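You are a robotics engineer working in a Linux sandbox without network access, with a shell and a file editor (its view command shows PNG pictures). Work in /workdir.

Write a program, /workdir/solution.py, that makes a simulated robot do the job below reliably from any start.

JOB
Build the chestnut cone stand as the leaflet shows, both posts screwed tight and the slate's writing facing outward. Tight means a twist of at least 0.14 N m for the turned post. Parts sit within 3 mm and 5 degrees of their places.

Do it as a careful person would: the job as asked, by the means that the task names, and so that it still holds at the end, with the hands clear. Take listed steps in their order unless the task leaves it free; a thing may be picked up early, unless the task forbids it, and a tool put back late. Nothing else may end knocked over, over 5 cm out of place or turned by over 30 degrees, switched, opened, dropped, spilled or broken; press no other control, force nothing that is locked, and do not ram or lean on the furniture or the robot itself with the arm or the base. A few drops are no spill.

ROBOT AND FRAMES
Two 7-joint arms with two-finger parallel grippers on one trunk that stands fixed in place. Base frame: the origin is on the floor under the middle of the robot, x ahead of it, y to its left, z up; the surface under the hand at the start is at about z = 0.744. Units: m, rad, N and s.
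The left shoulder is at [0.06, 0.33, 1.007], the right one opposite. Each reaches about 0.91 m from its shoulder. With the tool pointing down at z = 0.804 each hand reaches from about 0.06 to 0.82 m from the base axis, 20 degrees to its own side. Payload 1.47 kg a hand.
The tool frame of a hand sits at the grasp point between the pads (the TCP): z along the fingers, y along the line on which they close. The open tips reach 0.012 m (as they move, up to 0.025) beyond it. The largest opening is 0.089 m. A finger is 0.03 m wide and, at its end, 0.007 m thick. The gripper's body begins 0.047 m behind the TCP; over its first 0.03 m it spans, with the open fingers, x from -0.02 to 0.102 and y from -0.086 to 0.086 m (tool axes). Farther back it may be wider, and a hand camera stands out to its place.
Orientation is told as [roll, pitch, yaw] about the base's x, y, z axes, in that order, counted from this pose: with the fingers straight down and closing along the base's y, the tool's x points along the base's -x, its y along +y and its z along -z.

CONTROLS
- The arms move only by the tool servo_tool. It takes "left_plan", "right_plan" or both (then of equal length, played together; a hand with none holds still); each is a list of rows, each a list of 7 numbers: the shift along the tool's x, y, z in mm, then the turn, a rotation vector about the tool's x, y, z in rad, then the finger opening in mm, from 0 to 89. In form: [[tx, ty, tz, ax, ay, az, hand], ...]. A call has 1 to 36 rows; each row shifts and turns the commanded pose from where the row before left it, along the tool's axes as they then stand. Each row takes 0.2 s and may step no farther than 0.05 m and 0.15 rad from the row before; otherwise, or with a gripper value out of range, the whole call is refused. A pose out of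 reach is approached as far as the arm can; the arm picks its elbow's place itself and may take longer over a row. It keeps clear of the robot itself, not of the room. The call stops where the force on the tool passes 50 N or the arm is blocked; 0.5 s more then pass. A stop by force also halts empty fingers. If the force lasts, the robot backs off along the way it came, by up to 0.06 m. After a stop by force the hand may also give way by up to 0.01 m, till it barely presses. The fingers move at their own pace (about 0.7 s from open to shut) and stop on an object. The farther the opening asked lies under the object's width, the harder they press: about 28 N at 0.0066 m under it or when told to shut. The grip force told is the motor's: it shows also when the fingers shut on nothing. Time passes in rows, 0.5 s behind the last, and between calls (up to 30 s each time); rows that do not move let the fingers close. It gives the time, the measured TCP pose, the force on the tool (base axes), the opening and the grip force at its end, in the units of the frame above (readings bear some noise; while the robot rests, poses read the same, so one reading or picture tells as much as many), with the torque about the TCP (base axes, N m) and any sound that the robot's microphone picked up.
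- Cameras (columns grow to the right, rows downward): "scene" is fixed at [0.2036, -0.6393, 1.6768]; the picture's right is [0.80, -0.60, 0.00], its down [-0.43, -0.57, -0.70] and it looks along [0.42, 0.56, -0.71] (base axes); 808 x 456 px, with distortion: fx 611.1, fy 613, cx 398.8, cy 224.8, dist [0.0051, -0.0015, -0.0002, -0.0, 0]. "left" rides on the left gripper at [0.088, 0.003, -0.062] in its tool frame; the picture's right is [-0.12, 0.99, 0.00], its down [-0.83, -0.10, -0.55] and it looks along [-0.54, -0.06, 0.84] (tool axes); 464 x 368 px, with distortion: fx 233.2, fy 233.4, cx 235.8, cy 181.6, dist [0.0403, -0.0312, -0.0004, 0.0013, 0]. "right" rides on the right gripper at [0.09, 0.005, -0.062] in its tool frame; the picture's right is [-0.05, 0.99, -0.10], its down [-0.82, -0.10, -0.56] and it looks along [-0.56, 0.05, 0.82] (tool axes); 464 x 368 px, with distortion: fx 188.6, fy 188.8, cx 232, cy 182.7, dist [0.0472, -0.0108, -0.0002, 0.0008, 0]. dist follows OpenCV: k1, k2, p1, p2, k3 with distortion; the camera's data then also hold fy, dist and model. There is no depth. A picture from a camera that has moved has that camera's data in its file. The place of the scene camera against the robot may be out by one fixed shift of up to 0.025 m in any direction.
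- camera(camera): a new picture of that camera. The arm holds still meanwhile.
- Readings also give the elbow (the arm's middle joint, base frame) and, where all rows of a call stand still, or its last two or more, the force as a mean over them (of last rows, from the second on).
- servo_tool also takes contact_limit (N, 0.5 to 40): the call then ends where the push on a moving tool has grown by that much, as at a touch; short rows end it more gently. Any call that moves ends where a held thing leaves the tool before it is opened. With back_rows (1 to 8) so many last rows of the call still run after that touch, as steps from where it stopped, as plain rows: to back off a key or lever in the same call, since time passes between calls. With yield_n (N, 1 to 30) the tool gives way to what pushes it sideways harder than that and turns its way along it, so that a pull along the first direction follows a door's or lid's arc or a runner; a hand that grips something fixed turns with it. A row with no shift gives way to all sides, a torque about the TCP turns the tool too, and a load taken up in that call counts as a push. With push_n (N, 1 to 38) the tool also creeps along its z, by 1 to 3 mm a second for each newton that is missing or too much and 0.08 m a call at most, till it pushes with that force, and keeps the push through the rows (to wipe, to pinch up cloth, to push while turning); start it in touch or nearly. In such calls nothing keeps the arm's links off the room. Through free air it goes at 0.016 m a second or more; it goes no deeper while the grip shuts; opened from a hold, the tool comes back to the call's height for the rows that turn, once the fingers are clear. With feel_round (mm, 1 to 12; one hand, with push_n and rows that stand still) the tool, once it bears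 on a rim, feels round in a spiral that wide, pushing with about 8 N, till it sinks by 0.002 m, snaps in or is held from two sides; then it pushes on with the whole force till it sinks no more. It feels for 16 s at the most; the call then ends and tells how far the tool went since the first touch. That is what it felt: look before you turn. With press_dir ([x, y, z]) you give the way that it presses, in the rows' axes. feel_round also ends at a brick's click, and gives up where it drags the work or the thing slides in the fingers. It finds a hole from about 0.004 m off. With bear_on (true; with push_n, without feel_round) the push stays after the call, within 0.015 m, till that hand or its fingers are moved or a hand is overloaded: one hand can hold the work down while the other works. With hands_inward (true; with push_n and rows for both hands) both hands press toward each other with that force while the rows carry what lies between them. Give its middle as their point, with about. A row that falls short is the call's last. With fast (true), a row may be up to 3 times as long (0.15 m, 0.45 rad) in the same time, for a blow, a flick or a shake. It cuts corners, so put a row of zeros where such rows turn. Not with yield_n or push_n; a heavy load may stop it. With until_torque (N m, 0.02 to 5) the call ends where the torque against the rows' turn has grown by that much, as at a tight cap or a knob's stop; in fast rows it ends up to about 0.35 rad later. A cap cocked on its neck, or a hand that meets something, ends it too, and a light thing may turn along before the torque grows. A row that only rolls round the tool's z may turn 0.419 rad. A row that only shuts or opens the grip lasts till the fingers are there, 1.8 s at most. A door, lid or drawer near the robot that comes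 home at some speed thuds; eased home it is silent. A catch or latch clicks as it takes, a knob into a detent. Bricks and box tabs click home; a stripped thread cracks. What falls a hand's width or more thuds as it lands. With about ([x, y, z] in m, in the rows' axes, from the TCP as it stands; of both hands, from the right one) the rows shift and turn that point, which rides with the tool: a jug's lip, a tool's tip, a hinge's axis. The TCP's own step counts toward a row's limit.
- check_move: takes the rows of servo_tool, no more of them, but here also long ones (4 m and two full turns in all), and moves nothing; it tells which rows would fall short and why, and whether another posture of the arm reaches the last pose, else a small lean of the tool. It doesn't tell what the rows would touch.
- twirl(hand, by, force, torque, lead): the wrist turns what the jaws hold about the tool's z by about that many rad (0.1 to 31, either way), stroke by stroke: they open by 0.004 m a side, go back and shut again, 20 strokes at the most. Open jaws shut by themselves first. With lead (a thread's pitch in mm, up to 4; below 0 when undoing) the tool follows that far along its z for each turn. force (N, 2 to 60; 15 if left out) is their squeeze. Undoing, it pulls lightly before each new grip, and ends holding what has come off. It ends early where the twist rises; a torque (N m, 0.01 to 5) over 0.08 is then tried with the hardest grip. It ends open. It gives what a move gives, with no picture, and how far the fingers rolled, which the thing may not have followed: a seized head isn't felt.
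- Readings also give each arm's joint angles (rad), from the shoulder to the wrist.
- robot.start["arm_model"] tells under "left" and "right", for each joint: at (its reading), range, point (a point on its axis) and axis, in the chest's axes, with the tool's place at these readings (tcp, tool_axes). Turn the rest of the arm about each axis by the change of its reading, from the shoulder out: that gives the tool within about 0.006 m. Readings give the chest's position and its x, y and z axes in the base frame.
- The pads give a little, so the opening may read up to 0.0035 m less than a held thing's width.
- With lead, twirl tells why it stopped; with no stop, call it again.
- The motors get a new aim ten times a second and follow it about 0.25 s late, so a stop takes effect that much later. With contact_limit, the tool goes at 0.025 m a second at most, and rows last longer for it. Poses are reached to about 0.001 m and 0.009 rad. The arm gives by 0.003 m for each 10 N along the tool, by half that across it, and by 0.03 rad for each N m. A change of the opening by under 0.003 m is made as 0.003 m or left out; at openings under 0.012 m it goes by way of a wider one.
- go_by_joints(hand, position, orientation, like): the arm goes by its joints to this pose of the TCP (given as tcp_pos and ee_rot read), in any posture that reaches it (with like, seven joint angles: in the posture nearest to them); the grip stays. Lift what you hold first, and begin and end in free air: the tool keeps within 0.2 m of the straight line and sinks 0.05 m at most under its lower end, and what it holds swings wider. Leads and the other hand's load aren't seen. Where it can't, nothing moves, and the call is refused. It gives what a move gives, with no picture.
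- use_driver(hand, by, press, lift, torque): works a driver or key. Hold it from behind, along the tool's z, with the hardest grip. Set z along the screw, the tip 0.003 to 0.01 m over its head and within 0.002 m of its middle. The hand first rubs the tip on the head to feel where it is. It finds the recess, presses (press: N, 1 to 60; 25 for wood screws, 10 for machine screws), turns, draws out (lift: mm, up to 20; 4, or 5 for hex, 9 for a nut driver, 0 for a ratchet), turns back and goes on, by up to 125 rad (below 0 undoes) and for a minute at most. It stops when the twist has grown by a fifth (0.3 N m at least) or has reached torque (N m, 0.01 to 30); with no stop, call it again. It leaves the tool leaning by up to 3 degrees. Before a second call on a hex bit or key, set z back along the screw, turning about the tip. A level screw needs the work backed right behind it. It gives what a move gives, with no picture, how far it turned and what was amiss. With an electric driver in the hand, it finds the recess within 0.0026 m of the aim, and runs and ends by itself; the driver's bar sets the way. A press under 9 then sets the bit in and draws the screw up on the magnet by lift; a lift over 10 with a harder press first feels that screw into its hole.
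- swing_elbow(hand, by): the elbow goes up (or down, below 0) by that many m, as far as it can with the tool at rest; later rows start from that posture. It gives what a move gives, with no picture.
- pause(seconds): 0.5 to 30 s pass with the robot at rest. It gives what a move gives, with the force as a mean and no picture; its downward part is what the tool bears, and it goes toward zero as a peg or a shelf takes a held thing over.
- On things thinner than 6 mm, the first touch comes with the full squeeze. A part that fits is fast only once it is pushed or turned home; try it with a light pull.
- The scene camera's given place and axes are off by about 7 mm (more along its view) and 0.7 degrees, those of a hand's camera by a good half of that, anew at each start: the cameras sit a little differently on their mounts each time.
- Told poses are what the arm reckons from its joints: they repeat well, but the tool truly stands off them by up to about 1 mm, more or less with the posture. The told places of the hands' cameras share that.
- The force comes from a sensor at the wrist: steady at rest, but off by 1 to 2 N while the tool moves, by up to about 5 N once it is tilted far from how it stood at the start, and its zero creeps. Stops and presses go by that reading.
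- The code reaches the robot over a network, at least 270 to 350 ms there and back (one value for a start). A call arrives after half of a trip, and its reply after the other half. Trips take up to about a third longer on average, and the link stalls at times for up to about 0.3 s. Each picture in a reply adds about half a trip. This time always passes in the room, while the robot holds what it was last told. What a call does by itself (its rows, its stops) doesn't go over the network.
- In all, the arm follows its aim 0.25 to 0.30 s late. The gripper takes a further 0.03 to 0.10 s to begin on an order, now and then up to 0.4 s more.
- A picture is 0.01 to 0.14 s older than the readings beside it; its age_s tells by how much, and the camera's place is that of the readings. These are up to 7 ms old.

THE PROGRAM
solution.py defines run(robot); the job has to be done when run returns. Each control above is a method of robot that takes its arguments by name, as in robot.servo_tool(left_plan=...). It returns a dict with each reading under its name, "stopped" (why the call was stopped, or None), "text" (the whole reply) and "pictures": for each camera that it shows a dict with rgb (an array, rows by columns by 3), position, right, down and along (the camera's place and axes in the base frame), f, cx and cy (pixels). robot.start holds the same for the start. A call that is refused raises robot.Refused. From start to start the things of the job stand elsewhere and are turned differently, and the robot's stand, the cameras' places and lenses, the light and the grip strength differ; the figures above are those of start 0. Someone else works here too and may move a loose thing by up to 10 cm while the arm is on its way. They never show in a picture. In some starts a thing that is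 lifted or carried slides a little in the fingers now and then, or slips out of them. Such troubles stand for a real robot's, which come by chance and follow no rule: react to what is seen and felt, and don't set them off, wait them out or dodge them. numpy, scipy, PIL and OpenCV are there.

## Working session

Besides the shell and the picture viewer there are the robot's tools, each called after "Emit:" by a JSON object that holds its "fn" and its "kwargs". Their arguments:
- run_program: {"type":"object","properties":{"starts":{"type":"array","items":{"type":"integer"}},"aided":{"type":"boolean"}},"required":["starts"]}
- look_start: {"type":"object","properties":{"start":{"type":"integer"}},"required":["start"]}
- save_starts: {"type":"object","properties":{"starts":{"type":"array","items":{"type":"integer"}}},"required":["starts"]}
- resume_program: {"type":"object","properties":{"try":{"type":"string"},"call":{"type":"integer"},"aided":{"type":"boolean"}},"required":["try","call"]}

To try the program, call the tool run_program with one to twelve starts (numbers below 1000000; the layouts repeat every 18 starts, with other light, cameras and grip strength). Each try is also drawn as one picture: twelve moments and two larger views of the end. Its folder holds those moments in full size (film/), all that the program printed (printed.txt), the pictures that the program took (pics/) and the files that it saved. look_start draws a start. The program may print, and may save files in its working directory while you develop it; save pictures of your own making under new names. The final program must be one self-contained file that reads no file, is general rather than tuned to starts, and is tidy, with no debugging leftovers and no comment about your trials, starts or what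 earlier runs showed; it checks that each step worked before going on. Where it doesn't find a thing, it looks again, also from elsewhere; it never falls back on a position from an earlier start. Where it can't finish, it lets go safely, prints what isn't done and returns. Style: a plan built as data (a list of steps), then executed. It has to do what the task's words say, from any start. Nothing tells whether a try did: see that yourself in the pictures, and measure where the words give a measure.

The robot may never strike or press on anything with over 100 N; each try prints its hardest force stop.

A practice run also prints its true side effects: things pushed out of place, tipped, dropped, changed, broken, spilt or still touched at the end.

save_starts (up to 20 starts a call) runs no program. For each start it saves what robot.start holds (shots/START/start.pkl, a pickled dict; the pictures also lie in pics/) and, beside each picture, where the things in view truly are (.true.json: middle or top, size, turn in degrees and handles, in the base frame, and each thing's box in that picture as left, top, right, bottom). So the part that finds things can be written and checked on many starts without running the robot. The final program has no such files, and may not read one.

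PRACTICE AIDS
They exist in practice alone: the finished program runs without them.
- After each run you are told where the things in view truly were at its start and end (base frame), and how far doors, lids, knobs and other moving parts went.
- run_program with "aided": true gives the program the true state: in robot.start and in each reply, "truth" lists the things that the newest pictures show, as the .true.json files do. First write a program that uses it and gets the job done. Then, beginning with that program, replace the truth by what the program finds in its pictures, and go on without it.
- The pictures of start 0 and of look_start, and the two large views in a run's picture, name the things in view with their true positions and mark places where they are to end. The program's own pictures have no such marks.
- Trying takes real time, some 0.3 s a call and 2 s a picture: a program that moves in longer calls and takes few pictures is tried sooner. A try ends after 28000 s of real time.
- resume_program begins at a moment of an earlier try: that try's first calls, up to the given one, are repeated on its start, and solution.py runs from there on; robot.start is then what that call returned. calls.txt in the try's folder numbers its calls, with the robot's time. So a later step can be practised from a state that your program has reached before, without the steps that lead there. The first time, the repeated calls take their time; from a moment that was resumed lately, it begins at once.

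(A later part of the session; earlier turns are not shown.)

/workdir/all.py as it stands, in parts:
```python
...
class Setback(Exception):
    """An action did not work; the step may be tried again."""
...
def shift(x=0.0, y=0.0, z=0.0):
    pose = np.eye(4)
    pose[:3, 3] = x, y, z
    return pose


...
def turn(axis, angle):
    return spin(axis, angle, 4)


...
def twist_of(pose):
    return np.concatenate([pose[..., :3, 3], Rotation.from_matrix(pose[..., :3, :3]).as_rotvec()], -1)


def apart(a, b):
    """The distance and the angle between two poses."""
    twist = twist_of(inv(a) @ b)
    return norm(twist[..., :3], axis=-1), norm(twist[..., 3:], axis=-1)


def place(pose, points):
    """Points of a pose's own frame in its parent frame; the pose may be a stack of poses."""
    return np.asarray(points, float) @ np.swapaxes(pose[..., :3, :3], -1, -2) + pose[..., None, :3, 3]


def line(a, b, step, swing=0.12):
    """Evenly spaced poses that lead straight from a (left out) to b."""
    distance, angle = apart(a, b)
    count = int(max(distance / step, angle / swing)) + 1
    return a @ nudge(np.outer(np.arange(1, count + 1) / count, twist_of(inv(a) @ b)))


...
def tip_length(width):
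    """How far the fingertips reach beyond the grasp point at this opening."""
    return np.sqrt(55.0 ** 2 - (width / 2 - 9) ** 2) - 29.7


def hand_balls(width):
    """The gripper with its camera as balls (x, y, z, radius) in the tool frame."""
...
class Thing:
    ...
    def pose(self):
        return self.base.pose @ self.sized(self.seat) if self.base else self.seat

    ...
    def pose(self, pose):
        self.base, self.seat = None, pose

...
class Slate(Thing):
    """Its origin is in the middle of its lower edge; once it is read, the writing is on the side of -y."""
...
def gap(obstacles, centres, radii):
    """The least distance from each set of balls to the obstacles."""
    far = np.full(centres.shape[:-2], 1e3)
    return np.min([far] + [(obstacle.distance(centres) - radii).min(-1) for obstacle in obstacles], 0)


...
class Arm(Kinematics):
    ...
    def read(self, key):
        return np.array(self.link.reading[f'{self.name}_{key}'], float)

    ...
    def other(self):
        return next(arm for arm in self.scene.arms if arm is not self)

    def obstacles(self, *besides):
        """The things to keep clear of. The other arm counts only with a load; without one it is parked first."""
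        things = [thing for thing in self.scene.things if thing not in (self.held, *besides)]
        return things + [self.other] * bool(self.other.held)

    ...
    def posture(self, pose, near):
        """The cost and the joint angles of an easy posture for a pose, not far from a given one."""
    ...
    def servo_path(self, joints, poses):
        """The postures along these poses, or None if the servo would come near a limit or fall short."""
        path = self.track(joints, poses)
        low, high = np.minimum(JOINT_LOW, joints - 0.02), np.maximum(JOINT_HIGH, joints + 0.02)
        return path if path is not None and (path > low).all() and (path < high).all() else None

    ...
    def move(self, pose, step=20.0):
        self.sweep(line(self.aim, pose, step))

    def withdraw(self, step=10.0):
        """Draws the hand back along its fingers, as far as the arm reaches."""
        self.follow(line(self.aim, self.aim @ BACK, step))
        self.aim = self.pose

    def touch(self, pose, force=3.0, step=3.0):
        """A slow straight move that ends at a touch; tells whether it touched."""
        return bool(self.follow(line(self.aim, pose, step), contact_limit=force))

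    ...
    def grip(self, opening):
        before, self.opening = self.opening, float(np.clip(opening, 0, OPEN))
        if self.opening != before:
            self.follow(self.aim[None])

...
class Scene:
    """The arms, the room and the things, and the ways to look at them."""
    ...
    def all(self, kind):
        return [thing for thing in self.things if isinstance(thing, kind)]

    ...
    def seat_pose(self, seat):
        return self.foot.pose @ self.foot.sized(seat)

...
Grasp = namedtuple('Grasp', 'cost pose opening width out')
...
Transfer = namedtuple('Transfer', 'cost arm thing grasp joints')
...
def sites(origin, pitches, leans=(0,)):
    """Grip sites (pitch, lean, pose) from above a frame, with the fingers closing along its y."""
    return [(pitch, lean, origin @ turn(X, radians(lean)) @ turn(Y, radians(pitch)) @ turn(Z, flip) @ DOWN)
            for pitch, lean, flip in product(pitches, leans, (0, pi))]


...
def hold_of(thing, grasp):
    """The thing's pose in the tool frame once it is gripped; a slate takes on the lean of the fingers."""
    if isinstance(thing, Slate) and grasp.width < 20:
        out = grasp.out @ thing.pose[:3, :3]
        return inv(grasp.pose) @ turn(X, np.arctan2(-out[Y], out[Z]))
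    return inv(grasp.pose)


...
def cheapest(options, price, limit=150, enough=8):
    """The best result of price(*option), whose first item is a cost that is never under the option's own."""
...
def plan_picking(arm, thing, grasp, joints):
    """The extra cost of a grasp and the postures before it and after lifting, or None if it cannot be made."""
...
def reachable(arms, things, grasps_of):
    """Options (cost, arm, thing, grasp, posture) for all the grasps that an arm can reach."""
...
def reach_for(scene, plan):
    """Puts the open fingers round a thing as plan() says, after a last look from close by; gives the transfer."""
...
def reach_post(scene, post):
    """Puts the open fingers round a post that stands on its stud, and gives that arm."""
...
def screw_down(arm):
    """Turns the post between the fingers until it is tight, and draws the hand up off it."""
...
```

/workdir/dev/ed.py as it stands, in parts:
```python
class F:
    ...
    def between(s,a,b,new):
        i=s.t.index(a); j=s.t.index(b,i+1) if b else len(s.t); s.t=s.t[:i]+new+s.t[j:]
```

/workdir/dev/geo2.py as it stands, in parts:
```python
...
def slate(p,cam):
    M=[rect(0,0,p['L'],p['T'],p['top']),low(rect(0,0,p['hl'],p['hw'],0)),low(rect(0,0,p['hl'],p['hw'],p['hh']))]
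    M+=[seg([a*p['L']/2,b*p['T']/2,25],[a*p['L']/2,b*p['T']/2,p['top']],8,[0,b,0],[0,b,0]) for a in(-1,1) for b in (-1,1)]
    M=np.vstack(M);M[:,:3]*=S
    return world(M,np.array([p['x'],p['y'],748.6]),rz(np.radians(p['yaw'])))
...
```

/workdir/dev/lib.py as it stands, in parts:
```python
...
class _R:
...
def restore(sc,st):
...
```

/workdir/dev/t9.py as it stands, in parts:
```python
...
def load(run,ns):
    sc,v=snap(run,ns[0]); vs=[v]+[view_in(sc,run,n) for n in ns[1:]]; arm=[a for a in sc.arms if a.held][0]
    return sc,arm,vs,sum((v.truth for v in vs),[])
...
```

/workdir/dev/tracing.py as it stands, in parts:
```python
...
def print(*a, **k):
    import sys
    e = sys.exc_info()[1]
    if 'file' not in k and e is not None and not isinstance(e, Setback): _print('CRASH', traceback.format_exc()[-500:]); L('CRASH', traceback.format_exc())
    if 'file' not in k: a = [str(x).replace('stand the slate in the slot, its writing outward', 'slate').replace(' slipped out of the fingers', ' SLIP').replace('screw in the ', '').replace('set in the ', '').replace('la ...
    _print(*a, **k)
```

```bash
cd /workdir && cat dev/lib.py; cat dev/mk.sh; cat dev/build.py; cat dev/x6.py; cat dev/tracing.py
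```

```text
import glob,sys,pickle,time,re
sys.path.insert(0,'/workdir/dev')
exec(compile(''.join(open(f).read() for f in sorted(glob.glob('/workdir/src/*.py'))),'/workdir/all.py','exec'))
open('/workdir/all.py','w').write(''.join(open(f).read() for f in sorted(glob.glob('/workdir/src/*.py'))))
np.set_printoptions(precision=2,suppress=True,linewidth=200)
KIND={'marble foot':(Foot,16),'holed rail':(Rail,6),'paper cone':(Cone,80),'turned post':(Post,51.5),'price slate':(Slate,30),'slate holder':(Holder,8)}
def truth_err(thing,truth):
    c=[(t,KIND[t['name']][1]) for t in truth if t['name'] in KIND and KIND[t['name']][0] is type(thing)]
    if not c: return None
    t,h=min(c,key=lambda c:norm(thing.point(0,0,c[1])-1000*np.array(c[0]['centre'])))
    e=thing.point(0,0,h)-1000*np.array(t['centre'])
    ax=thing.pose[:3,2] if type(thing) in (Cone,Post) else thing.pose[:3,0]
    a=np.degrees(np.arctan2(ax[1],ax[0]))-t['yaw']+(90 if type(thing) is Cone else 0)
    per=180 if type(thing) in (Rail,Holder,Slate) else 360
    return np.r_[e,(a+per/2)%per-per/2]
def draw(view,things,k=3):
    im=cv2.resize(view.rgb[...,::-1].clip(0,255).astype(np.uint8),None,fx=k,fy=k,interpolation=cv2.INTER_CUBIC)
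    m=cv2.resize((view.screen<5e3).astype(np.uint8),None,fx=k,fy=k,interpolation=cv2.INTER_NEAREST)
    cv2.drawContours(im,cv2.findContours(m,cv2.RETR_LIST,cv2.CHAIN_APPROX_NONE)[0],-1,(255,0,255),1)
    for t in things:
        m=view.match(t,things,3)
        if not m: continue
        for p,f,o in zip(view.pixels(t,m.points),m.found,m.offset):
            cv2.circle(im,np.round((p+.5)*k-.5).astype(int).tolist(),1+(k>2),(0,255,0) if f and abs(o)<1.6 else (0,0,255),-1)
    return im
def load_views(s):
    log=pickle.load(open(f'/workdir/runs/013_start{s}/log.pkl','rb')); cams={}; out=[]; truth={}
    for e in log:
        h=e['hand']; r=e['reading']
        for t in r['truth']: truth[(t['name'],tuple(t['centre']))]=t
        T=frame(Rotation.from_euler('xyz',r[h+'_ee_rot']).as_matrix(),1000*np.array(r[h+'_tcp_pos']))@DOWN
        if e['tag']=='start': cams[h]=Camera(e['pic'],T); continue
        b=hand_balls(89); v=View(e['pic'],cams[h],place(T,b[:,:3]),b[:,3]); v.tag=e['tag']; v.hand=h; out.append(v)
    return out,list(truth.values()),cams
import zlib
class _R:
    class Refused(Exception): pass
def snap(run,n):
    """the scene and the view as they were at camera call n"""
    st=pickle.loads(zlib.decompress(open(f'/workdir/runs/{run}/s{n:03d}.pkz','rb').read()))
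    r=_R(); pic=dict(right=[1,0,0],down=[0,1,0],along=[0,0,1],position=[0,0,0]); r.start=dict(st['reading'],pictures=dict(left=pic,right=pic))
    sc=Scene(r); restore(sc,st); sc.truth=st['truth']; return sc,view_in(sc,run,n)
def restore(sc,st):
    sc.things=[globals()[k](1) for k,_ in st['things']]
    for t,(_,d) in zip(sc.things,st['things']):
        t.__dict__.update(d); t.base=None if d['base'] is None else sc.things[d['base']]
        if t.base: t.seat=next((s for s in t.seats if np.allclose(s,t.seat,atol=6)),t.seat)
    if sc.things: sc.foot=sc.things[0]
    sc.room.__dict__.update(st['room'])
    for a,d in zip(sc.arms,st['arms']):
        a.camera.__dict__.update(d['camera']); a.opening,a.aim,a.hold=d['opening'],d['aim'],d['hold']; a.held=None if d['held'] is None else sc.things[d['held']]
def view_in(sc,run,n):
    st=pickle.loads(zlib.decompress(open(f'/workdir/runs/{run}/s{n:03d}.pkz','rb').read()))
    link=sc.arms[0].link; keep=link.reading; link.reading=st['reading']; a=[a for a in sc.arms if a.name==st['hand']][0]
    link.robot.camera=lambda camera:dict(pictures={camera:st['pic']}); v=a.look(); link.reading=keep; v.n=n; v.truth=st['truth']; v.arm=a; return v
def show(views,things,out='/tmp/m.jpg',cols=3,k=2,sc=0.62):
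    ims=[cv2.resize(draw(v,t,k)[::-1,::-1],None,fx=sc,fy=sc,interpolation=cv2.INTER_AREA) for v,t in zip(views,things if isinstance(things[0],list) else [things]*len(views))]
    while len(ims)%cols: ims.append(0*ims[0])
    cv2.imwrite(out,np.vstack([np.hstack(ims[i:i+cols]) for i in range(0,len(ims),cols)]))
cd /workdir/dev; export OMP_NUM_THREADS=1; n=$#; h=$(( (n+1)/2 )); timeout 560 python3 mock.py ${@:1:$h} > /tmp/m1.txt 2>&1 & [ $n -gt 1 ] && timeout 560 python3 mock.py ${@:$((h+1))} > /tmp/m2.txt 2>&1; wait; cat /tmp/m1.txt; [ $n -gt 1 ] && cat /tmp/m2.txt
"""build.py [final | dev [stop=K] [resume=runs/X/stateK.pkl] [extra=file]]"""
import sys,glob,pickle,base64,zlib
src=''.join(open(f).read() for f in sorted(glob.glob('/workdir/src/*.py')))
if sys.argv[1]!='final':
    src+=open('/workdir/dev/tracing.py').read()
    o=dict(a.split('=') for a in sys.argv[2:])
    if 'stop' in o: src+='_STOP = %s\n'%o['stop']
    if 'resume' in o:
        b=open(o['resume'],'rb').read(); print('resume at call',pickle.loads(b)['n'])
        src+='_RESUME = pickle.loads(zlib.decompress(base64.b64decode(%r)))\n'%base64.b64encode(zlib.compress(b))
    if 'extra' in o: src+=open(o['extra']).read()
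compile(src,'solution.py','exec'); open('/workdir/solution.py','w').write(src); print(src.count('\n'),'lines')
_run2 = run
def run(robot):
    pics = {h: robot.camera(camera=h)['pictures'][h] for h in ('left', 'right')}
    robot.start['pictures'] = pics
    _run2(robot)
ATTEMPTS = 3


# ======================= development tracing =======================
import pickle, time, base64, zlib, traceback
np.set_printoptions(precision=2, suppress=True, linewidth=200)
_log = open('log.txt', 'w')
_S = dict(n=0, truth=[], views=[], scene=None, k=0, clock=0, raw=[])
def L(*a):
    print('%4d %6.1f' % (_S['n'], _S['clock']), *a, file=_log, flush=True)
_KIND = {'marble foot': (Foot, 16), 'holed rail': (Rail, 6), 'paper cone': (Cone, 80), 'turned post': (Post, 51.5), 'price slate': (Slate, 30), 'slate holder': (Holder, 8)}
def _err(thing):
    c = [(t, _KIND[t['name']][1]) for t in _S['truth'] if t['name'] in _KIND and _KIND[t['name']][0] is type(thing)]
    if not c: return ''
    t, h = min(c, key=lambda c: norm(thing.point(0, 0, c[1]) - 1000 * np.array(c[0]['centre'])))
    return 'err %s' % (thing.point(0, 0, h) - 1000 * np.array(t['centre']))
def _desc(t):
    return '%s@%s rpy%s%s' % (t.name, t.centre.round(1), Rotation.from_matrix(t.pose[:3, :3]).as_euler('ZYX', degrees=True)[::-1].round(1), '*' if t.base else '')
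def _draw(view, things, k=2):
    im = cv2.resize(view.rgb[..., ::-1].clip(0, 255).astype(np.uint8), None, fx=k, fy=k, interpolation=cv2.INTER_CUBIC)
    m = cv2.resize((view.screen < 5e3).astype(np.uint8), None, fx=k, fy=k, interpolation=cv2.INTER_NEAREST)
    cv2.drawContours(im, cv2.findContours(m, cv2.RETR_LIST, cv2.CHAIN_APPROX_NONE)[0], -1, (160, 0, 160), 1)
    for t in things:
        m = view.match(t, things, 3)
        if not m: continue
        for p, f, o in zip(view.pixels(t, m.points), m.found, m.offset):
            cv2.circle(im, np.round((p + .5) * k - .5).astype(int).tolist(), 1, (0, 255, 0) if f and abs(o) < 1.6 else (0, 0, 255), -1)
    return im[::-1, ::-1]
def _flush():
    for n, v in _S['views']:
        try: cv2.imwrite('v%03d.jpg' % n, _draw(v, _S['scene'].things), [1, 88])
        except Exception as e: L('draw failed', e)
    _S['views'] = []
_call = Link.call
def _tcall(self, control, **a):
    if control != 'camera': _flush()
    _S['n'] += 1
    try: r = _call(self, control, **a)
    except Setback as e:
        L('   REFUSED', control, str(e)[:200]); raise
    _S['clock'] = r.get('clock', _S['clock'])
    if r.get('truth') and control == 'camera': _S['truth'] = r['truth']
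    h = a.get('hand') or a.get('camera') or ('left' if 'left_plan' in a else 'right')
    if control == 'camera':
        L('   camera', h); _S['raw'] = dict(pic=r['pictures'][h], truth=r.get('truth'), hand=h)
    elif control != 'check_move':
        o = {k: v for k, v in a.items() if k not in ('left_plan', 'right_plan', 'hand', 'position', 'orientation', 'like')}
        L('   %s %s %s%s -> %s w%.1f g%.1f F%s T%s %s' % (control[:5], h[0], len(a.get(h + '_plan', [])) or '', o or '', (1000 * np.array(r[h + '_tcp_pos'])).round(1), 1000 * r[h + '_gripper_width'], r[h + '_finger_force'], np.round(r[h + '_wrist_force'], 1), np.round(r[h + '_torque'], 2), r['stopped'] or ''),
          *[l for l in r['text'].split('\n') if 'sound' in l.lower() or 'heard' in l or 'rolled' in l or 'felt' in l])
    return r
Link.call = _tcall
_look = Arm.look
def _tlook(self):
    v = _look(self); _S['views'].append((_S['n'], v)); v.n = _S['n']
    with open('s%03d.pkz' % v.n, 'wb') as f: f.write(zlib.compress(pickle.dumps(dict(_state(), **_S['raw'])), 1))
    return v
Arm.look = _tlook
_fit = fit
def fit(thing, views, others, *a, **k):
    before = thing.pose; c = thing.centre
    r = _fit(thing, views, others, *a, **k)
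    L('  fit', _desc(thing), [v.n for v in views], 'share %.2f/%d' % r, 'moved', (thing.centre - c).round(1), '%.1f°' % np.degrees(apart(before, thing.pose)[1]), _err(thing))
    return r
def _wrap(name, after=None):
    owner, f = (Scene, getattr(Scene, name[6:], None)) if name.startswith('Scene.') else (None, globals().get(name))
    if f is None: return
    def g(*a, **k):
        L(' >', name); t = time.process_time()
        try: r = f(*a, **k)
        except Setback as e:
            L(' ! SETBACK in', name, e); raise
        L(' <', name, 'cpu %.1f' % (time.process_time() - t), after(r, *a) if after else '')
        return r
    if owner: setattr(owner, name[6:], g)
    else: globals()[name] = g
def _all(r, sc, *a):
    return 'scale %.3f table %.1f\n' % (sc.foot.scale, sc.room.table) + '\n'.join('          ' + _desc(t) + ' ' + _err(t) for t in sc.things)
for _n in ('Scene.relearn',): _wrap(_n, _all)
_wrap('check_hold', lambda r, sc, arm, *a: 'hold %s %s' % (twist_of(arm.hold).round(2), _err(arm.held)) if arm.held else '')
_wrap('writing_on', lambda r, *a: r)
for _n in ('take', 'bring', 'put_down', 'let_go', 'screw_down', 'check_seated', 'make_handy', 'shove', 'slide_rail', 'free_hands', 'hand_over', 'right_slate', 'hold_slate_up', 'put_back'): _wrap(_n)
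_touch = Arm.touch
def _ttouch(self, pose, *a, **k):
    r = _touch(self, pose, *a, **k); L('  short of', (self.pose - pose)[:3, 3].round(1)); return r
Arm.touch = _ttouch
_seated = is_seated
def is_seated(scene, thing, *a):
    r = _seated(scene, thing, *a); L(' SEATED', thing.name, r, _err(thing)); return r
def _state():
    sc = _S['scene']; idx = lambda t: None if t is None or t not in sc.things else sc.things.index(t)
    things = [(type(t).__name__, {**t.__dict__, 'base': idx(t.base)}) for t in sc.things]
    arms = [dict(camera=a.camera.__dict__, opening=a.opening, aim=a.aim, held=idx(a.held), hold=a.hold) for a in sc.arms]
    return dict(things=things, arms=arms, room=sc.room.__dict__, n=_S['n'], step=_S['k'], reading={k: v for k, v in sc.arms[0].link.reading.items() if k not in ('pictures', 'arm_model', 'text', 'truth')})
def _restore(sc, st):
    sc.things = [globals()[k](1) for k, _ in st['things']]
    for t, (_, d) in zip(sc.things, st['things']):
        t.__dict__.update(d); t.base = None if d['base'] is None else sc.things[d['base']]
        if t.base: t.seat = next((s for s in t.seats if np.allclose(s, t.seat, atol=6)), t.seat)
    sc.foot = sc.things[0]; sc.room.__dict__.update(st['room'])
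    for a, d in zip(sc.arms, st['arms']):
        a.camera.__dict__.update(d['camera']); a.opening, a.aim, a.hold = d['opening'], d['aim'], d['hold']; a.held = None if d['held'] is None else sc.things[d['held']]
_RESUME = None
_init = Scene.__init__
def _tinit(self, robot):
    _S['scene'] = self
    if _RESUME:
        pic = dict(right=[1, 0, 0], down=[0, 1, 0], along=[0, 0, 1], position=[0, 0, 0]); robot.start['pictures'] = dict(left=pic, right=pic)
        for k, v in _RESUME['reading'].items(): robot.start.setdefault(k, v)
    _init(self, robot)
    if _RESUME: _restore(self, _RESUME); _S['n'] = _RESUME['n']
Scene.__init__ = _tinit
_carry = carry_out
_STOP = 99
def carry_out(scene, step, look_first):
    k = _S['k'] = next((i for i, s in enumerate(PLAN) if s is step), 11)
    if _STOP < k < len(PLAN) - 1: raise SystemError('stop')
    pickle.dump(_state(), open('state%03d.pkl' % _S['n'], 'wb'))
    L('STEP', k, step.name)
    r = _carry(scene, step, look_first or bool(_RESUME and _RESUME.pop('look', 0)))
    if k == 0: L(_all(0, scene))
    return r
_run = run
def run(robot):
    try: _run(robot)
    except SystemError: pass
    except Exception: L(traceback.format_exc()); print(traceback.format_exc()[-600:])
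    _flush(); L('END cpu %.0f' % time.process_time())

_print = print
def print(*a, **k):
    import sys
    e = sys.exc_info()[1]
    if 'file' not in k and e is not None and not isinstance(e, Setback): _print('CRASH', traceback.format_exc()[-500:]); L('CRASH', traceback.format_exc())
    if 'file' not in k: a = [str(x).replace('stand the slate in the slot, its writing outward', 'slate').replace(' slipped out of the fingers', ' SLIP').replace('screw in the ', '').replace('set in the ', '').replace('lay the rail on the posts', 'rail') for x in a]
    _print(*a, **k)
```

```bash
cd /workdir && ls runs/044_start91; cat runs/044_start91/printed.txt | cut -c1-400 | head -40; tail -5 runs/044_start91/calls.txt; tail -30 runs/044_start91/solution.py; sed -n 375,385p runs/043_start91/calls.txt
```

```text
calls.txt
film
film.png
printed.txt
solution.py
stopped in row 12 (left hand): the force on the tool passed its limit at 123 N (the readings are from after the stop); the commanded pose is now the measured one
clock: 927.9
left_tcp_pos: [0.4517, 0.0742, 0.827]
left_ee_rot: [-0.602, -0.473, 2.656]
left_wrist_force: [0.2, -0.1, 6.2]
left_torque: [-0.05, -0.02, 0.08]
left_gripper_width: 0.0
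left_finger_force: 0.1
left_joint angles: [0.731, 0.628, 0.084, 1.637, -0.476, 1.525, 0.365]
left_elbow: [0.2169, 0.183, 1.2128]
right_tcp_pos: [0.363, -0.6133, 1.1401]
right_ee_rot: [0.002, 0.189, 2.391]
right_wrist_force: [-0.1, 0.1, 0.1]
right_torque: [-0.02, 0.0, -0.01]
right_gripper_width: 0.0883
right_finger_force: 0.1
right_joint angles: [-0.721, -0.349, -0.024, 1.946, -0.01, 1.354, 0.007]
right_elbow: [0.0211, -0.2971, 1.2999]
left joints allow a turn about the tool's z of: [3.665, -3.665]
chest position: [-0.0003, -0.0, 1.007]
chest axes: [[1.0, 0.0, 0.0001], [0.0, 1.0, 0.0], [-0.0001, 0.0, 1.0]]
stops so far: 1, the hardest at 123 N
stopped in row 12 (left hand): the force on the tool passed its limi
334 916.7 s servo_tool
335 919.6 s go_by_joints
336 919.9 s camera
337 924.8 s servo_tool
338 927.9 s servo_tool
def run(robot):
    print(robot.start['stopped']); print(robot.start['text'][:900])
375 1026.2 s go_by_joints
376 1026.5 s camera
377 1027.8 s servo_tool
378 1031.5 s servo_tool
379 1032.9 s servo_tool
380 1035.9 s servo_tool
381 1037.5 s servo_tool
382 1040.1 s servo_tool
383 1042.2 s servo_tool
384 1043.8 s go_by_joints
385 1046.9 s go_by_joints
```

```bash
cd /workdir && sed -n '/^class Thing/,/^class Post/p' src/b_things.py; grep -n "def hand_balls" -A28 src/a_geometry.py; grep -n "def tip_length" -A6 src/a_geometry.py; cat dev/ed.py
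```

```text
class Thing:
    """A thing with a pose. Its shape is given at nominal size; all parts of a kit share one scale."""
    tone = WARM
    soft = False
    press = 3.0  # N; the push at which it counts as touching down
    slant = radians(4.5)  # how far it may stand askew in its seat
    rests = [np.eye(4)]  # how it can lie on the table
    middle = np.zeros(3)
    seats = []  # where things of this kind belong, in the foot's frame
    play_in_hand = (1, 0.3, 1.5, 0.003, 0.006, 0.003)  # how far it may lie otherwise in the fingers than it was gripped
    play_in_seat = (1.5, 1.5, 3, 0.03, 0.03, 0)  # how far it may end up off its seat

    def __init__(self, scale):
        self.scale = scale
        self.base, self.seat = None, np.eye(4)  # the thing that it is fitted to, if any, and its pose on that
        self.askew = False  # whether it was found leaning on something

    @property
    def pose(self):
        return self.base.pose @ self.sized(self.seat) if self.base else self.seat

    @pose.setter
    def pose(self, pose):
        self.base, self.seat = None, pose

    def sized(self, pose):
        return frame(pose[:3, :3], pose[:3, 3] * self.scale)

    def point(self, x, y, z):
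        return place(self.pose, [np.array([x, y, z]) * self.scale])[0]

    @property
    def centre(self):
        return self.point(*self.middle)

    def balls_at(self, pose):
        own = self.balls * self.scale
        return place(pose, own[:, :3]), own[:, 3]

    def distance(self, points):
        return self.scale * self.solid((points - self.pose[:3, 3]) @ (self.pose[:3, :3] / self.scale))

    def probes(self, rest):
        """Rows (x, y, z, tone, weight) that tell where the resting thing is (weight > 0) and is not."""
        level = place(rest, [self.middle])[0, Z]
        points = grid(np.arange(-180, 181, 4), np.arange(-60, 61, 4), [level])
        depth = self.solid(place(inv(rest), points))
        groups = [(points[depth < -2], 1), (points[(depth > 4) & (depth < 9)], -1)]
        picked = [(group[np.linspace(0, len(group) - 1, 47).astype(int)], sign) for group, sign in groups]
        return np.vstack([np.c_[group, np.tile([self.tone, sign / 47], (47, 1))] for group, sign in picked])


class Foot(Thing):
    name = 'foot'
    tone = STONE
    middle = np.array([0, 0, 24.0])

    def solid(self, p):
        studs = round_distance(np.stack([abs(p[..., X]) - 145, p[..., Y] - 15, p[..., Z]], -1), 24, 32, 3, 3)
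        return np.minimum(box_distance(p, 340, 115, 24), studs)

    def outline(self, eye):
        return np.vstack([box_outline(eye, (340, 115, 24), STONE, top_face=True)]
                         + [ring_outline([x, 15, 24], 11.5, 16) for x in (-80, 0, 80)])

    def probes(self, rest):
        return np.vstack([grid([-84, -76, -4, 4, 76, 84], [11, 19], [24], [WARM], [0.4 / 12]),
                          grid(range(-56, 57, 16), [-40], [24], [DARK], [0.1 / 8]),
                          grid(range(-150, 151, 50), [-48, -15, 46], [24], [STONE], [0.5 / 21]),
                          grid(range(-150, 151, 60), [-75, 75], [24], [STONE], [-0.4 / 12]),
                          grid([-192, 192], [-30, 30], [24], [STONE], [-0.1 / 4])])


class Post(Thing):
116:def hand_balls(width):
117-    """The gripper with its camera as balls (x, y, z, radius) in the tool frame."""
118-    y, z = width / 2, tip_length(width)
119-    knuckle = np.array([[y - 9, z + 29.7], [z + 29.7, 9 - y]]) / 55  # along and across the bent outer link
120-    finger = np.vstack([
121-        grid([-11.5, -4, 4, 11.5], [y + 3.5], z - np.array([3.5, 11, 19, 27, 35]), [3.5]),
122-        grid([-4, 4], [y + 9], z - np.array([11, 19, 27, 35]), [4]),
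123-        grid([-8, 8], [y + 9], [z - 45], [8]),
124-        grid([-7, 7], [y + 18], [z - 54], [8]),
125-        grid([-6, 6], [y + 26], [z - 62], [9]),
126-        grid([-7, 7], [y / 2 + 15], [z / 2 - 61], [10]),
127-        np.c_[[0, 0, 0], [[47, 16], [31, 9], [15, 4]] @ knuckle + [35, -92], [10, 11, 12]],
128-        [[2, 30, -66, 21], [2, 21, -90, 29], [0, 14, -115, 34]]])
129-    body = [[2, 0, -68, 22], [0, 0, -145, 41], [0, 0, -180, 45], [0, 0, -215, 45], [0, 0, -247, 50],
130-            [-38, 0, -98, 27], [-42, 0, -140, 27], [97, 0, -76, 27], [68, 0, -105, 14], [50, 0, -125, 14]]
131-    return np.vstack([finger, finger * [1, -1, 1, 1], body])
132-
133-
134-class Kinematics:
135-    """Forward and inverse kinematics of one seven-joint arm."""
136-
137-    def __init__(self, side):
138-        self.shoulder = np.array([60.0, 330.0 * side, 1007.0])
139-        self.signs = np.array([-side, 1, -side, 1, -side, 1, -side], float)
140-
141-    def stretch(self, pose):
142-        """How far a pose is from the shoulder, as seen from above."""
143-        return norm(pose[:2, 3] - self.shoulder[:2])
144-
111:def tip_length(width):
112-    """How far the fingertips reach beyond the grasp point at this opening."""
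113-    return np.sqrt(55.0 ** 2 - (width / 2 - 9) ** 2) - 29.7
114-
115-
116-def hand_balls(width):
117-    """The gripper with its camera as balls (x, y, z, radius) in the tool frame."""
class F:
    def __init__(s,n):
        import glob; s.p=glob.glob(f'/workdir/src/{n}_*.py')[0] if len(n)==1 else n; s.t=open(s.p).read()
    def __enter__(s): return s
    def __exit__(s,e,*a):
        if not e: open(s.p,'w').write(s.t)
    def r(s,a,b):
        assert s.t.count(a)==1,(s.p,s.t.count(a),a); s.t=s.t.replace(a,b)
    def between(s,a,b,new):
        i=s.t.index(a); j=s.t.index(b,i+1) if b else len(s.t); s.t=s.t[:i]+new+s.t[j:]
```

```bash
cd /workdir/dev && cat > /tmp/e1.py <<'EOF'
from ed import F
with F('e') as f:
    f.r("""        self.looked_over = False
""","""        self.alarms = []  # where a close look has failed to show a thing
        self.looked_over = False
""")
    f.r("""    def free_seats(self, kind):""",'''    def is_lodged(self, thing):
        """Whether a thing stands in its holder or, however badly, in a seat."""
        middles = [self.seat_pose(seat @ shift(*thing.middle))[:3, 3] for seat in thing.seats]
        return thing.base or any(norm(middle - thing.centre) < 14 for middle in middles)

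    def is_gone(self, thing, share, least):
        """Whether too small a share of a thing's outline is seen; less will do after a false alarm at that place."""
        gone = share < least - 0.15 * sum(norm(alarm - thing.centre) < 5 for alarm in self.alarms)
        if gone:
            self.alarms.append(thing.centre)
        return gone

    def free_seats(self, kind):''')
    f.r("if count >= 20 and share < (0.35 if thing is self.foot else 0.6):","if count >= 20 and self.is_gone(thing, share, 0.35 if thing is self.foot else 0.6):")
    f.r("if count > 35 and share < 0.3 and norm(other.centre - thing.centre) < 200:","if count > 35 and norm(other.centre - thing.centre) < 200 and self.is_gone(other, share, 0.3):")
with F('f') as f:
    f.r("for thing in things if not thing.base)","for thing in filterfalse(scene.is_lodged, things))")
    f.r("arm.touch(stroke.way @ arm.aim, force=8)","arm.touch(stroke.way @ arm.aim, force=8, step=1.3)")
    f.r('''def slate_edge_grasps(slate):''','''def slate_tip_grasps(slate):
    """The fingertips just over the upper edge, at any lean: enough to right a slate that stands in the slot."""
    grasps = []
    for x, lean in product((0, -40, 40), range(-8, 41, 4)):
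        edge = shift(x * slate.scale, 0, 60 * slate.scale - 3) @ turn(X, radians(lean))
        for pitch, _, site in sites(edge, (0, -15, 15, -30, 30)):
            tool, out = site @ shift(z=4 - tip_length(20)), 10 * (slate.pose @ edge)[:3, Z]
            grasps.append(Grasp(abs(pitch) / 30 + abs(lean) / 30, tool, 20, 7 * slate.scale, out))
    return grasps


def slate_edge_grasps(slate):''')
    f.r('''def take(scene, plan):''','''def get_at(scene, thing, grasps_of):
    """Puts the open fingers round a thing that is to stay in its place, and gives the transfer."""
    def price(cost, arm, _, grasp, joints):
        picking = plan_picking(arm, thing, grasp, joints)
        return picking and Transfer(cost + picking[0], arm, thing, grasp, picking[1])
    if not (transfer := reach_for(scene, lambda: cheapest(reachable(scene.arms, [thing], grasps_of), price))):
        raise Setback(f'no hand gets at the {thing.name}')
    return transfer


def take(scene, plan):''')
with F('g') as f:
    f.between("def reach_post(","def screw_down(","")
    f.r("arm = reach_post(scene, post)","arm = get_at(scene, post, post_top_grasps).arm")
    f.r("""    distance, lean = apart(scene.seat_pose(Slate.seats[0]), slate.pose)
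    if distance < 3 and 0.11 < lean < 0.3 and (transfer := reach_for(scene, plan)):
        arm = transfer.arm
        arm.held, arm.hold = slate, hold_of(slate, transfer.grasp)
""","""    if leans_in_slot(scene, slate):
        _, arm, _, grasp, _ = get_at(scene, slate, slate_tip_grasps)
        arm.held, arm.hold = slate, hold_of(slate, grasp)
""")
    f.r('''def check_writing(''','''def leans_in_slot(scene, slate):
    offset, tilt = twist_of(inv(scene.seat_pose(Slate.seats[0])) @ slate.pose).reshape(2, 3)
    return norm(offset) < 6 and norm(tilt) < 0.35 and abs(tilt[X]) > abs(tilt[Y])


def check_writing(''')
EOF
PYTHONPATH=. python3 /tmp/e1.py
cat > t54.py <<'EOF'
exec(open('/workdir/dev/lib.py').read())
def state(run,step):
    n=next(int(l.split()[0]) for l in open(f'{run}/log.txt') if f'STEP {step} ' in l)
    st=pickle.load(open(f'{run}/state{n:03d}.pkl','rb'))
    r=_R(); pic=dict(right=[1,0,0],down=[0,1,0],along=[0,0,1],position=[0,0,0]); r.start=dict(st['reading'],pictures=dict(left=pic,right=pic))
    sc=Scene(r); restore(sc,st); return sc
runs=sorted(glob.glob('/workdir/runs/036_*')+glob.glob('/workdir/runs/038_start7*'))
for run in runs[int(sys.argv[1])::2]:
    sc=state(run,9); slate=sc.all(Slate)[0]; out=[]
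    for lean in (-13,-7,3,7,13):
        slate.pose=sc.seat_pose(Slate.seats[0])@turn(X,radians(lean))
        def price(cost, arm, _, grasp, joints):
            picking = plan_picking(arm, slate, grasp, joints)
            return picking and Transfer(cost + picking[0], arm, slate, grasp, picking[1])
        t=cheapest(reachable(sc.arms,[slate],slate_tip_grasps),price)
        if not t: out.append('NONE'); continue
        arm=t.arm; hold=hold_of(slate,t.grasp); tool=slate.pose@t.grasp.pose
        tips = place(inv(hold), [[0, 0, tip_length(13)]])[0]
        leans = sc.seat_pose(shift(0, -38, 70)) @ turn(X, radians(range(12, 27, 2)))
        tops, balls = leans @ shift(0, *-tips[1:]) @ inv(hold), hand_balls(13)
        room=gap(arm.obstacles(slate), place(tops, balls[:, :3]), balls[:, 3]); k=np.minimum(room, 7).argmax()
        b=hand_balls(20); r0=gap(arm.obstacles(slate),place(tool,b[:,:3]),b[:,3])
        ok=arm.servo_path(arm.posture(tool,t.joints)[1],line(tool,tops[k],3)) is not None
        d=apart(tool,tops[k]); out.append('%s r%.0f>%.0f %.0fmm %.0f°%s'%(arm.name[0],r0,room[k],d[0],np.degrees(d[1]),'' if ok else ' UNREACH'))
    print(run[-7:],out,flush=True)
EOF
export OMP_NUM_THREADS=1; (python3 t54.py 0 > /tmp/a.txt 2>&1 &  python3 t54.py 1 > /tmp/b.txt 2>&1; wait); cat /tmp/a.txt /tmp/b.txt
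```

```text
start62 ['NONE', 'r r5>7 5mm 7°', 'r r8>7 5mm 1°', 'r r8>7 7mm 3°', 'r r13>7 14mm 1°']
start64 ['NONE', 'r r5>7 5mm 7°', 'r r8>7 5mm 1°', 'r r11>7 9mm 1°', 'r r13>7 15mm 1°']
start66 ['NONE', 'l r5>7 5mm 7°', 'l r9>7 5mm 1°', 'l r11>7 9mm 1°', 'l r13>7 15mm 1°']
start68 ['NONE', 'l r5>7 5mm 7°', 'l r8>7 5mm 1°', 'l r11>7 9mm 1°', 'l r13>7 15mm 1°']
start70 ['NONE', 'l r9>7 4mm 11°', 'l r9>7 5mm 1°', 'l r7>7 7mm 3°', 'l r13>7 14mm 1°']
start72 ['NONE', 'r r5>7 5mm 7°', 'r r9>7 5mm 1°', 'r r11>7 9mm 1°', 'r r13>7 15mm 1°']
start74 ['NONE', 'l r5>7 5mm 7°', 'l r9>7 5mm 1°', 'l r11>7 9mm 1°', 'l r13>7 15mm 1°']
start76 ['NONE', 'l r9>8 4mm 11°', 'l r8>8 5mm 1°', 'l r7>8 7mm 3°', 'l r13>8 13mm 1°']
start78 ['NONE', 'r r5>7 5mm 7°', 'r r8>7 5mm 1°', 'r r8>7 7mm 3°', 'r r13>7 14mm 1°']
start63 ['NONE', 'l r5>7 5mm 7°', 'l r8>7 5mm 1°', 'l r7>7 7mm 3°', 'l r13>7 14mm 1°']
start65 ['l r4>7 9mm 13°', 'l r9>7 4mm 11°', 'l r9>7 5mm 1°', 'l r11>7 9mm 1°', 'l r13>7 14mm 1°']
start67 ['NONE', 'r r8>9 4mm 9°', 'r r8>9 4mm 1°', 'r r11>9 7mm 1°', 'r r12>9 12mm 3°']
start69 ['NONE', 'r r5>7 5mm 7°', 'r r8>7 5mm 1°', 'r r7>7 7mm 3°', 'r r13>7 14mm 1°']
start71 ['NONE', 'r r5>7 5mm 7°', 'r r8>7 5mm 1°', 'r r7>7 7mm 3°', 'r r13>7 13mm 1°']
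start73 ['NONE', 'l r6>8 5mm 5°', 'l r8>8 4mm 1°', 'l r10>8 7mm 1°', 'l r12>8 12mm 3°']
start75 ['NONE', 'r r6>9 5mm 5°', 'r r8>9 4mm 1°', 'r r10>9 7mm 1°', 'r r12>9 12mm 3°']
start77 ['NONE', 'l r6>8 5mm 7°', 'l r8>8 5mm 1°', 'l r7>8 7mm 3°', 'l r13>8 13mm 1°']
start79 ['r r2>7 10mm 9°', 'r r5>7 5mm 7°', 'r r8>7 5mm 1°', 'r r8>7 7mm 3°', 'r r13>7 14mm 1°']
```

```bash
cd /workdir/dev && cat > /tmp/e2.py <<'EOF'
from ed import F
with F('f') as f:
    f.r("""    for x, lean in product((0, -40, 40), range(-8, 41, 4)):
        edge = shift(x * slate.scale, 0, 60 * slate.scale - 3) @ turn(X, radians(lean))
        for pitch, _, site in sites(edge, (0, -15, 15, -30, 30)):
            tool, out = site @ shift(z=4 - tip_length(20)), 10 * (slate.pose @ edge)[:3, Z]
            grasps.append(Grasp(abs(pitch) / 30 + abs(lean) / 30, tool, 20, 7 * slate.scale, out))
""","""    for x, lean in product((0, -40, 40), range(-8, 49, 4)):
        edge = shift(x * slate.scale, 0, 60 * slate.scale - 4) @ turn(X, radians(lean))
        for pitch, _, site in sites(edge, (0, -15, 15, -30, 30)):
            tool, out = site @ shift(z=3 - tip_length(20)), 10 * (slate.pose @ edge)[:3, Z]
            grasps.append(Grasp(abs(pitch) / 15 + abs(lean) / 30, tool, 20, 7 * slate.scale, out))
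""")
EOF
PYTHONPATH=. python3 /tmp/e2.py; export OMP_NUM_THREADS=1; (python3 t54.py 0 > /tmp/a.txt 2>&1 &  python3 t54.py 1 > /tmp/b.txt 2>&1; wait); cat /tmp/a.txt /tmp/b.txt
```

```text
start62 ['r r5>7 8mm 13°', 'r r5>7 4mm 7°', 'r r8>7 5mm 1°', 'r r8>7 7mm 3°', 'r r13>7 14mm 1°']
start64 ['NONE', 'r r9>7 4mm 11°', 'r r8>7 5mm 1°', 'r r11>7 9mm 1°', 'r r13>7 15mm 1°']
start66 ['l r9>7 8mm 17°', 'l r9>7 4mm 11°', 'l r9>7 5mm 1°', 'l r11>7 9mm 1°', 'l r13>7 15mm 1°']
start68 ['l r1>7 10mm 9°', 'l r5>7 4mm 7°', 'l r8>7 5mm 1°', 'l r11>7 9mm 1°', 'l r13>7 15mm 1°']
start70 ['l r9>7 8mm 17°', 'l r9>7 4mm 11°', 'l r9>7 5mm 1°', 'l r7>7 8mm 3°', 'l r13>7 14mm 1°']
start72 ['r r5>7 9mm 13°', 'r r9>7 4mm 11°', 'r r9>7 5mm 1°', 'r r7>7 8mm 3°', 'r r13>7 15mm 1°']
start74 ['l r5>7 9mm 13°', 'l r9>7 4mm 11°', 'l r9>7 5mm 1°', 'l r11>7 9mm 1°', 'l r13>7 15mm 1°']
start76 ['l r7>8 8mm 17°', 'l r9>8 4mm 11°', 'l r8>8 5mm 1°', 'l r7>8 7mm 3°', 'l r13>8 13mm 1°']
start78 ['r r5>7 8mm 13°', 'r r9>7 4mm 11°', 'r r8>7 5mm 1°', 'r r8>7 7mm 3°', 'r r13>7 14mm 1°']
start63 ['l r5>7 8mm 13°', 'l r9>7 4mm 11°', 'l r9>7 5mm 1°', 'l r7>7 7mm 3°', 'l r13>7 14mm 1°']
start65 ['l r9>7 8mm 17°', 'l r9>7 4mm 11°', 'l r9>7 5mm 1°', 'l r11>7 9mm 1°', 'l r13>7 14mm 1°']
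start67 ['r r7>9 8mm 15°', 'r r9>9 4mm 9°', 'r r8>9 4mm 1°', 'r r11>9 7mm 1°', 'r r12>9 12mm 3°']
start69 ['r r3>7 9mm 9°', 'r r6>7 4mm 7°', 'r r8>7 5mm 1°', 'r r7>7 7mm 3°', 'r r13>7 14mm 1°']
start71 ['r r6>7 8mm 13°', 'r r9>7 4mm 11°', 'r r8>7 5mm 1°', 'r r7>7 7mm 3°', 'r r13>7 13mm 1°']
start73 ['l r5>8 8mm 11°', 'l r7>8 5mm 5°', 'l r8>8 4mm 1°', 'l r10>8 7mm 1°', 'l r12>8 12mm 3°']
start75 ['r r6>9 8mm 11°', 'r r9>9 4mm 9°', 'r r8>9 4mm 1°', 'r r11>9 7mm 1°', 'r r12>9 12mm 3°']
start77 ['l r6>8 8mm 13°', 'l r9>8 4mm 11°', 'l r8>8 5mm 1°', 'l r7>8 7mm 3°', 'l r13>8 13mm 1°']
start79 ['r r5>7 8mm 13°', 'r r9>7 4mm 11°', 'r r8>7 5mm 1°', 'r r8>7 7mm 3°', 'r r13>7 14mm 1°']
```

```bash
cd /workdir && cat > dev/x7.py <<'EOF'
_rs = right_slate
_cnt = [0]
def right_slate(scene, arm):
    _cnt[0] += 1
    if _cnt[0] > 2: return _rs(scene, arm)
    slate, arm.held = arm.held, None
    arm.grip(13)
    if _cnt[0] == 2:
        tips = place(inv(arm.hold), [[0, 0, tip_length(13)]])[0]
        top = scene.seat_pose(shift(0, -28, 69)) @ turn(X, radians(28)) @ shift(0, *-tips[1:]) @ inv(arm.hold)
        arm.move(top, step=2)
    arm.withdraw()
    slate.pose = scene.seat_pose(Slate.seats[0])
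EOF
grep "STEP 8" runs/036_start73/log.txt runs/036_start62/log.txt runs/038_start76/log.txt; n=$(grep "STEP 8" runs/036_start73/log.txt | head -1 | awk '{print $1}'); python3 dev/build.py dev resume=runs/036_start73/state$n.pkl extra=dev/x7.py
```

```text
runs/036_start73/log.txt: 236  748.9 STEP 8 stand the slate in the slot, its writing outward
runs/036_start62/log.txt: 251  729.0 STEP 8 stand the slate in the slot, its writing outward
runs/038_start76/log.txt: 305  862.2 STEP 8 stand the slate in the slot, its writing outward
resume at call 236
2475 lines
```

```bash
cd /workdir && ls runs | tail -3 && tail -16 solution.py | cut -c1-140 && grep -n "leans_in_slot\|is_lodged\|is_gone\|get_at" solution.py | cut -c1-120
```

```text
044_start91
045_start97
046_start97
    if 'file' not in k: a = [str(x).replace('stand the slate in the slot, its writing outward', 'slate').replace(' slipped out of the finger
    _print(*a, **k)
_RESUME = pickle.loads(zlib.decompress(base64.b64decode(b'eJztWglUFEcabnTAA4KKeKPbHhsx+hAFV41H9YrPxoxBPPBCHzZDQY8M02NPDwhqHDAqaHt3nusRYT2iRi
_rs = right_slate
_cnt = [0]
def right_slate(scene, arm):
    _cnt[0] += 1
    if _cnt[0] > 2: return _rs(scene, arm)
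    slate, arm.held = arm.held, None
    arm.grip(13)
    if _cnt[0] == 2:
        tips = place(inv(arm.hold), [[0, 0, tip_length(13)]])[0]
        top = scene.seat_pose(shift(0, -28, 69)) @ turn(X, radians(28)) @ shift(0, *-tips[1:]) @ inv(arm.hold)
        arm.move(top, step=2)
    arm.withdraw()
    slate.pose = scene.seat_pose(Slate.seats[0])
1123:    def is_lodged(self, thing):
1128:    def is_gone(self, thing, share, least):
1344:        if count >= 20 and self.is_gone(thing, share, 0.35 if thing is self.foot else 0.6):
1350:                if count > 35 and norm(other.centre - thing.centre) < 200 and self.is_gone(other, share, 0.3):
1624:def get_at(scene, thing, grasps_of):
1839:    strokes = ((thing, plan_shove(scene, thing)) for thing in filterfalse(scene.is_lodged, things))
1953:        arm = get_at(scene, post, post_top_grasps).arm
2206:def leans_in_slot(scene, slate):
2231:    if leans_in_slot(scene, slate):
2232:        _, arm, _, grasp, _ = get_at(scene, slate, slate_tip_grasps)
```

Emit:
{"fn": "resume_program", "kwargs": {"try": "036_start73", "call": 236}}

```text
start 73: the program ran to its end; ended at 1367 s after 278 calls; force stops 0; side effects: none; picture: runs/047_start73/film.png
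truly, at the start (base frame, m): marble foot middle [0.476, 0.117, 0.746], turned -27.0 degrees; holed rail middle [0.748, 0.065, 0.737], turned -80.0 degrees; paper cone middle [0.641, 0.295, 0.745], turned 114.0 degrees; paper cone middle [0.635, 0.387, 0.745], turned 100.0 degrees; paper cone middle [0.74, -0.289, 0.745], turned -165.0 degrees; price slate middle [0.619, 0.491, 0.764], turned 2.0 degrees; turned post middle [0.54, -0.067, 0.743], turned 53.0 degrees; turned post middle [0.484, -0.177, 0.743], turned -137.0 degrees
truly, at the end (base frame, m): marble foot middle [0.476, 0.117, 0.746], turned -27.0 degrees; holed rail middle [0.483, 0.129, 0.838], turned -27.0 degrees; paper cone middle [0.549, 0.095, 0.821], turned -12.0 degrees; paper cone middle [0.416, 0.164, 0.821], turned -13.0 degrees; paper cone middle [0.484, 0.129, 0.821], turned 107.0 degrees; price slate middle [0.458, 0.084, 0.773], turned -27.0 degrees; turned post middle [0.363, 0.19, 0.802], turned 2.0 degrees; turned post middle [0.601, 0.067, 0.802], turned -178.0 degrees
slate: the slate does not sit in its place
slate: the slate is not where it was
slate: the slate does not sit in its place
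slate: the slate does not sit in its place
slate: the slate does not sit in its place
The stand is built.
```

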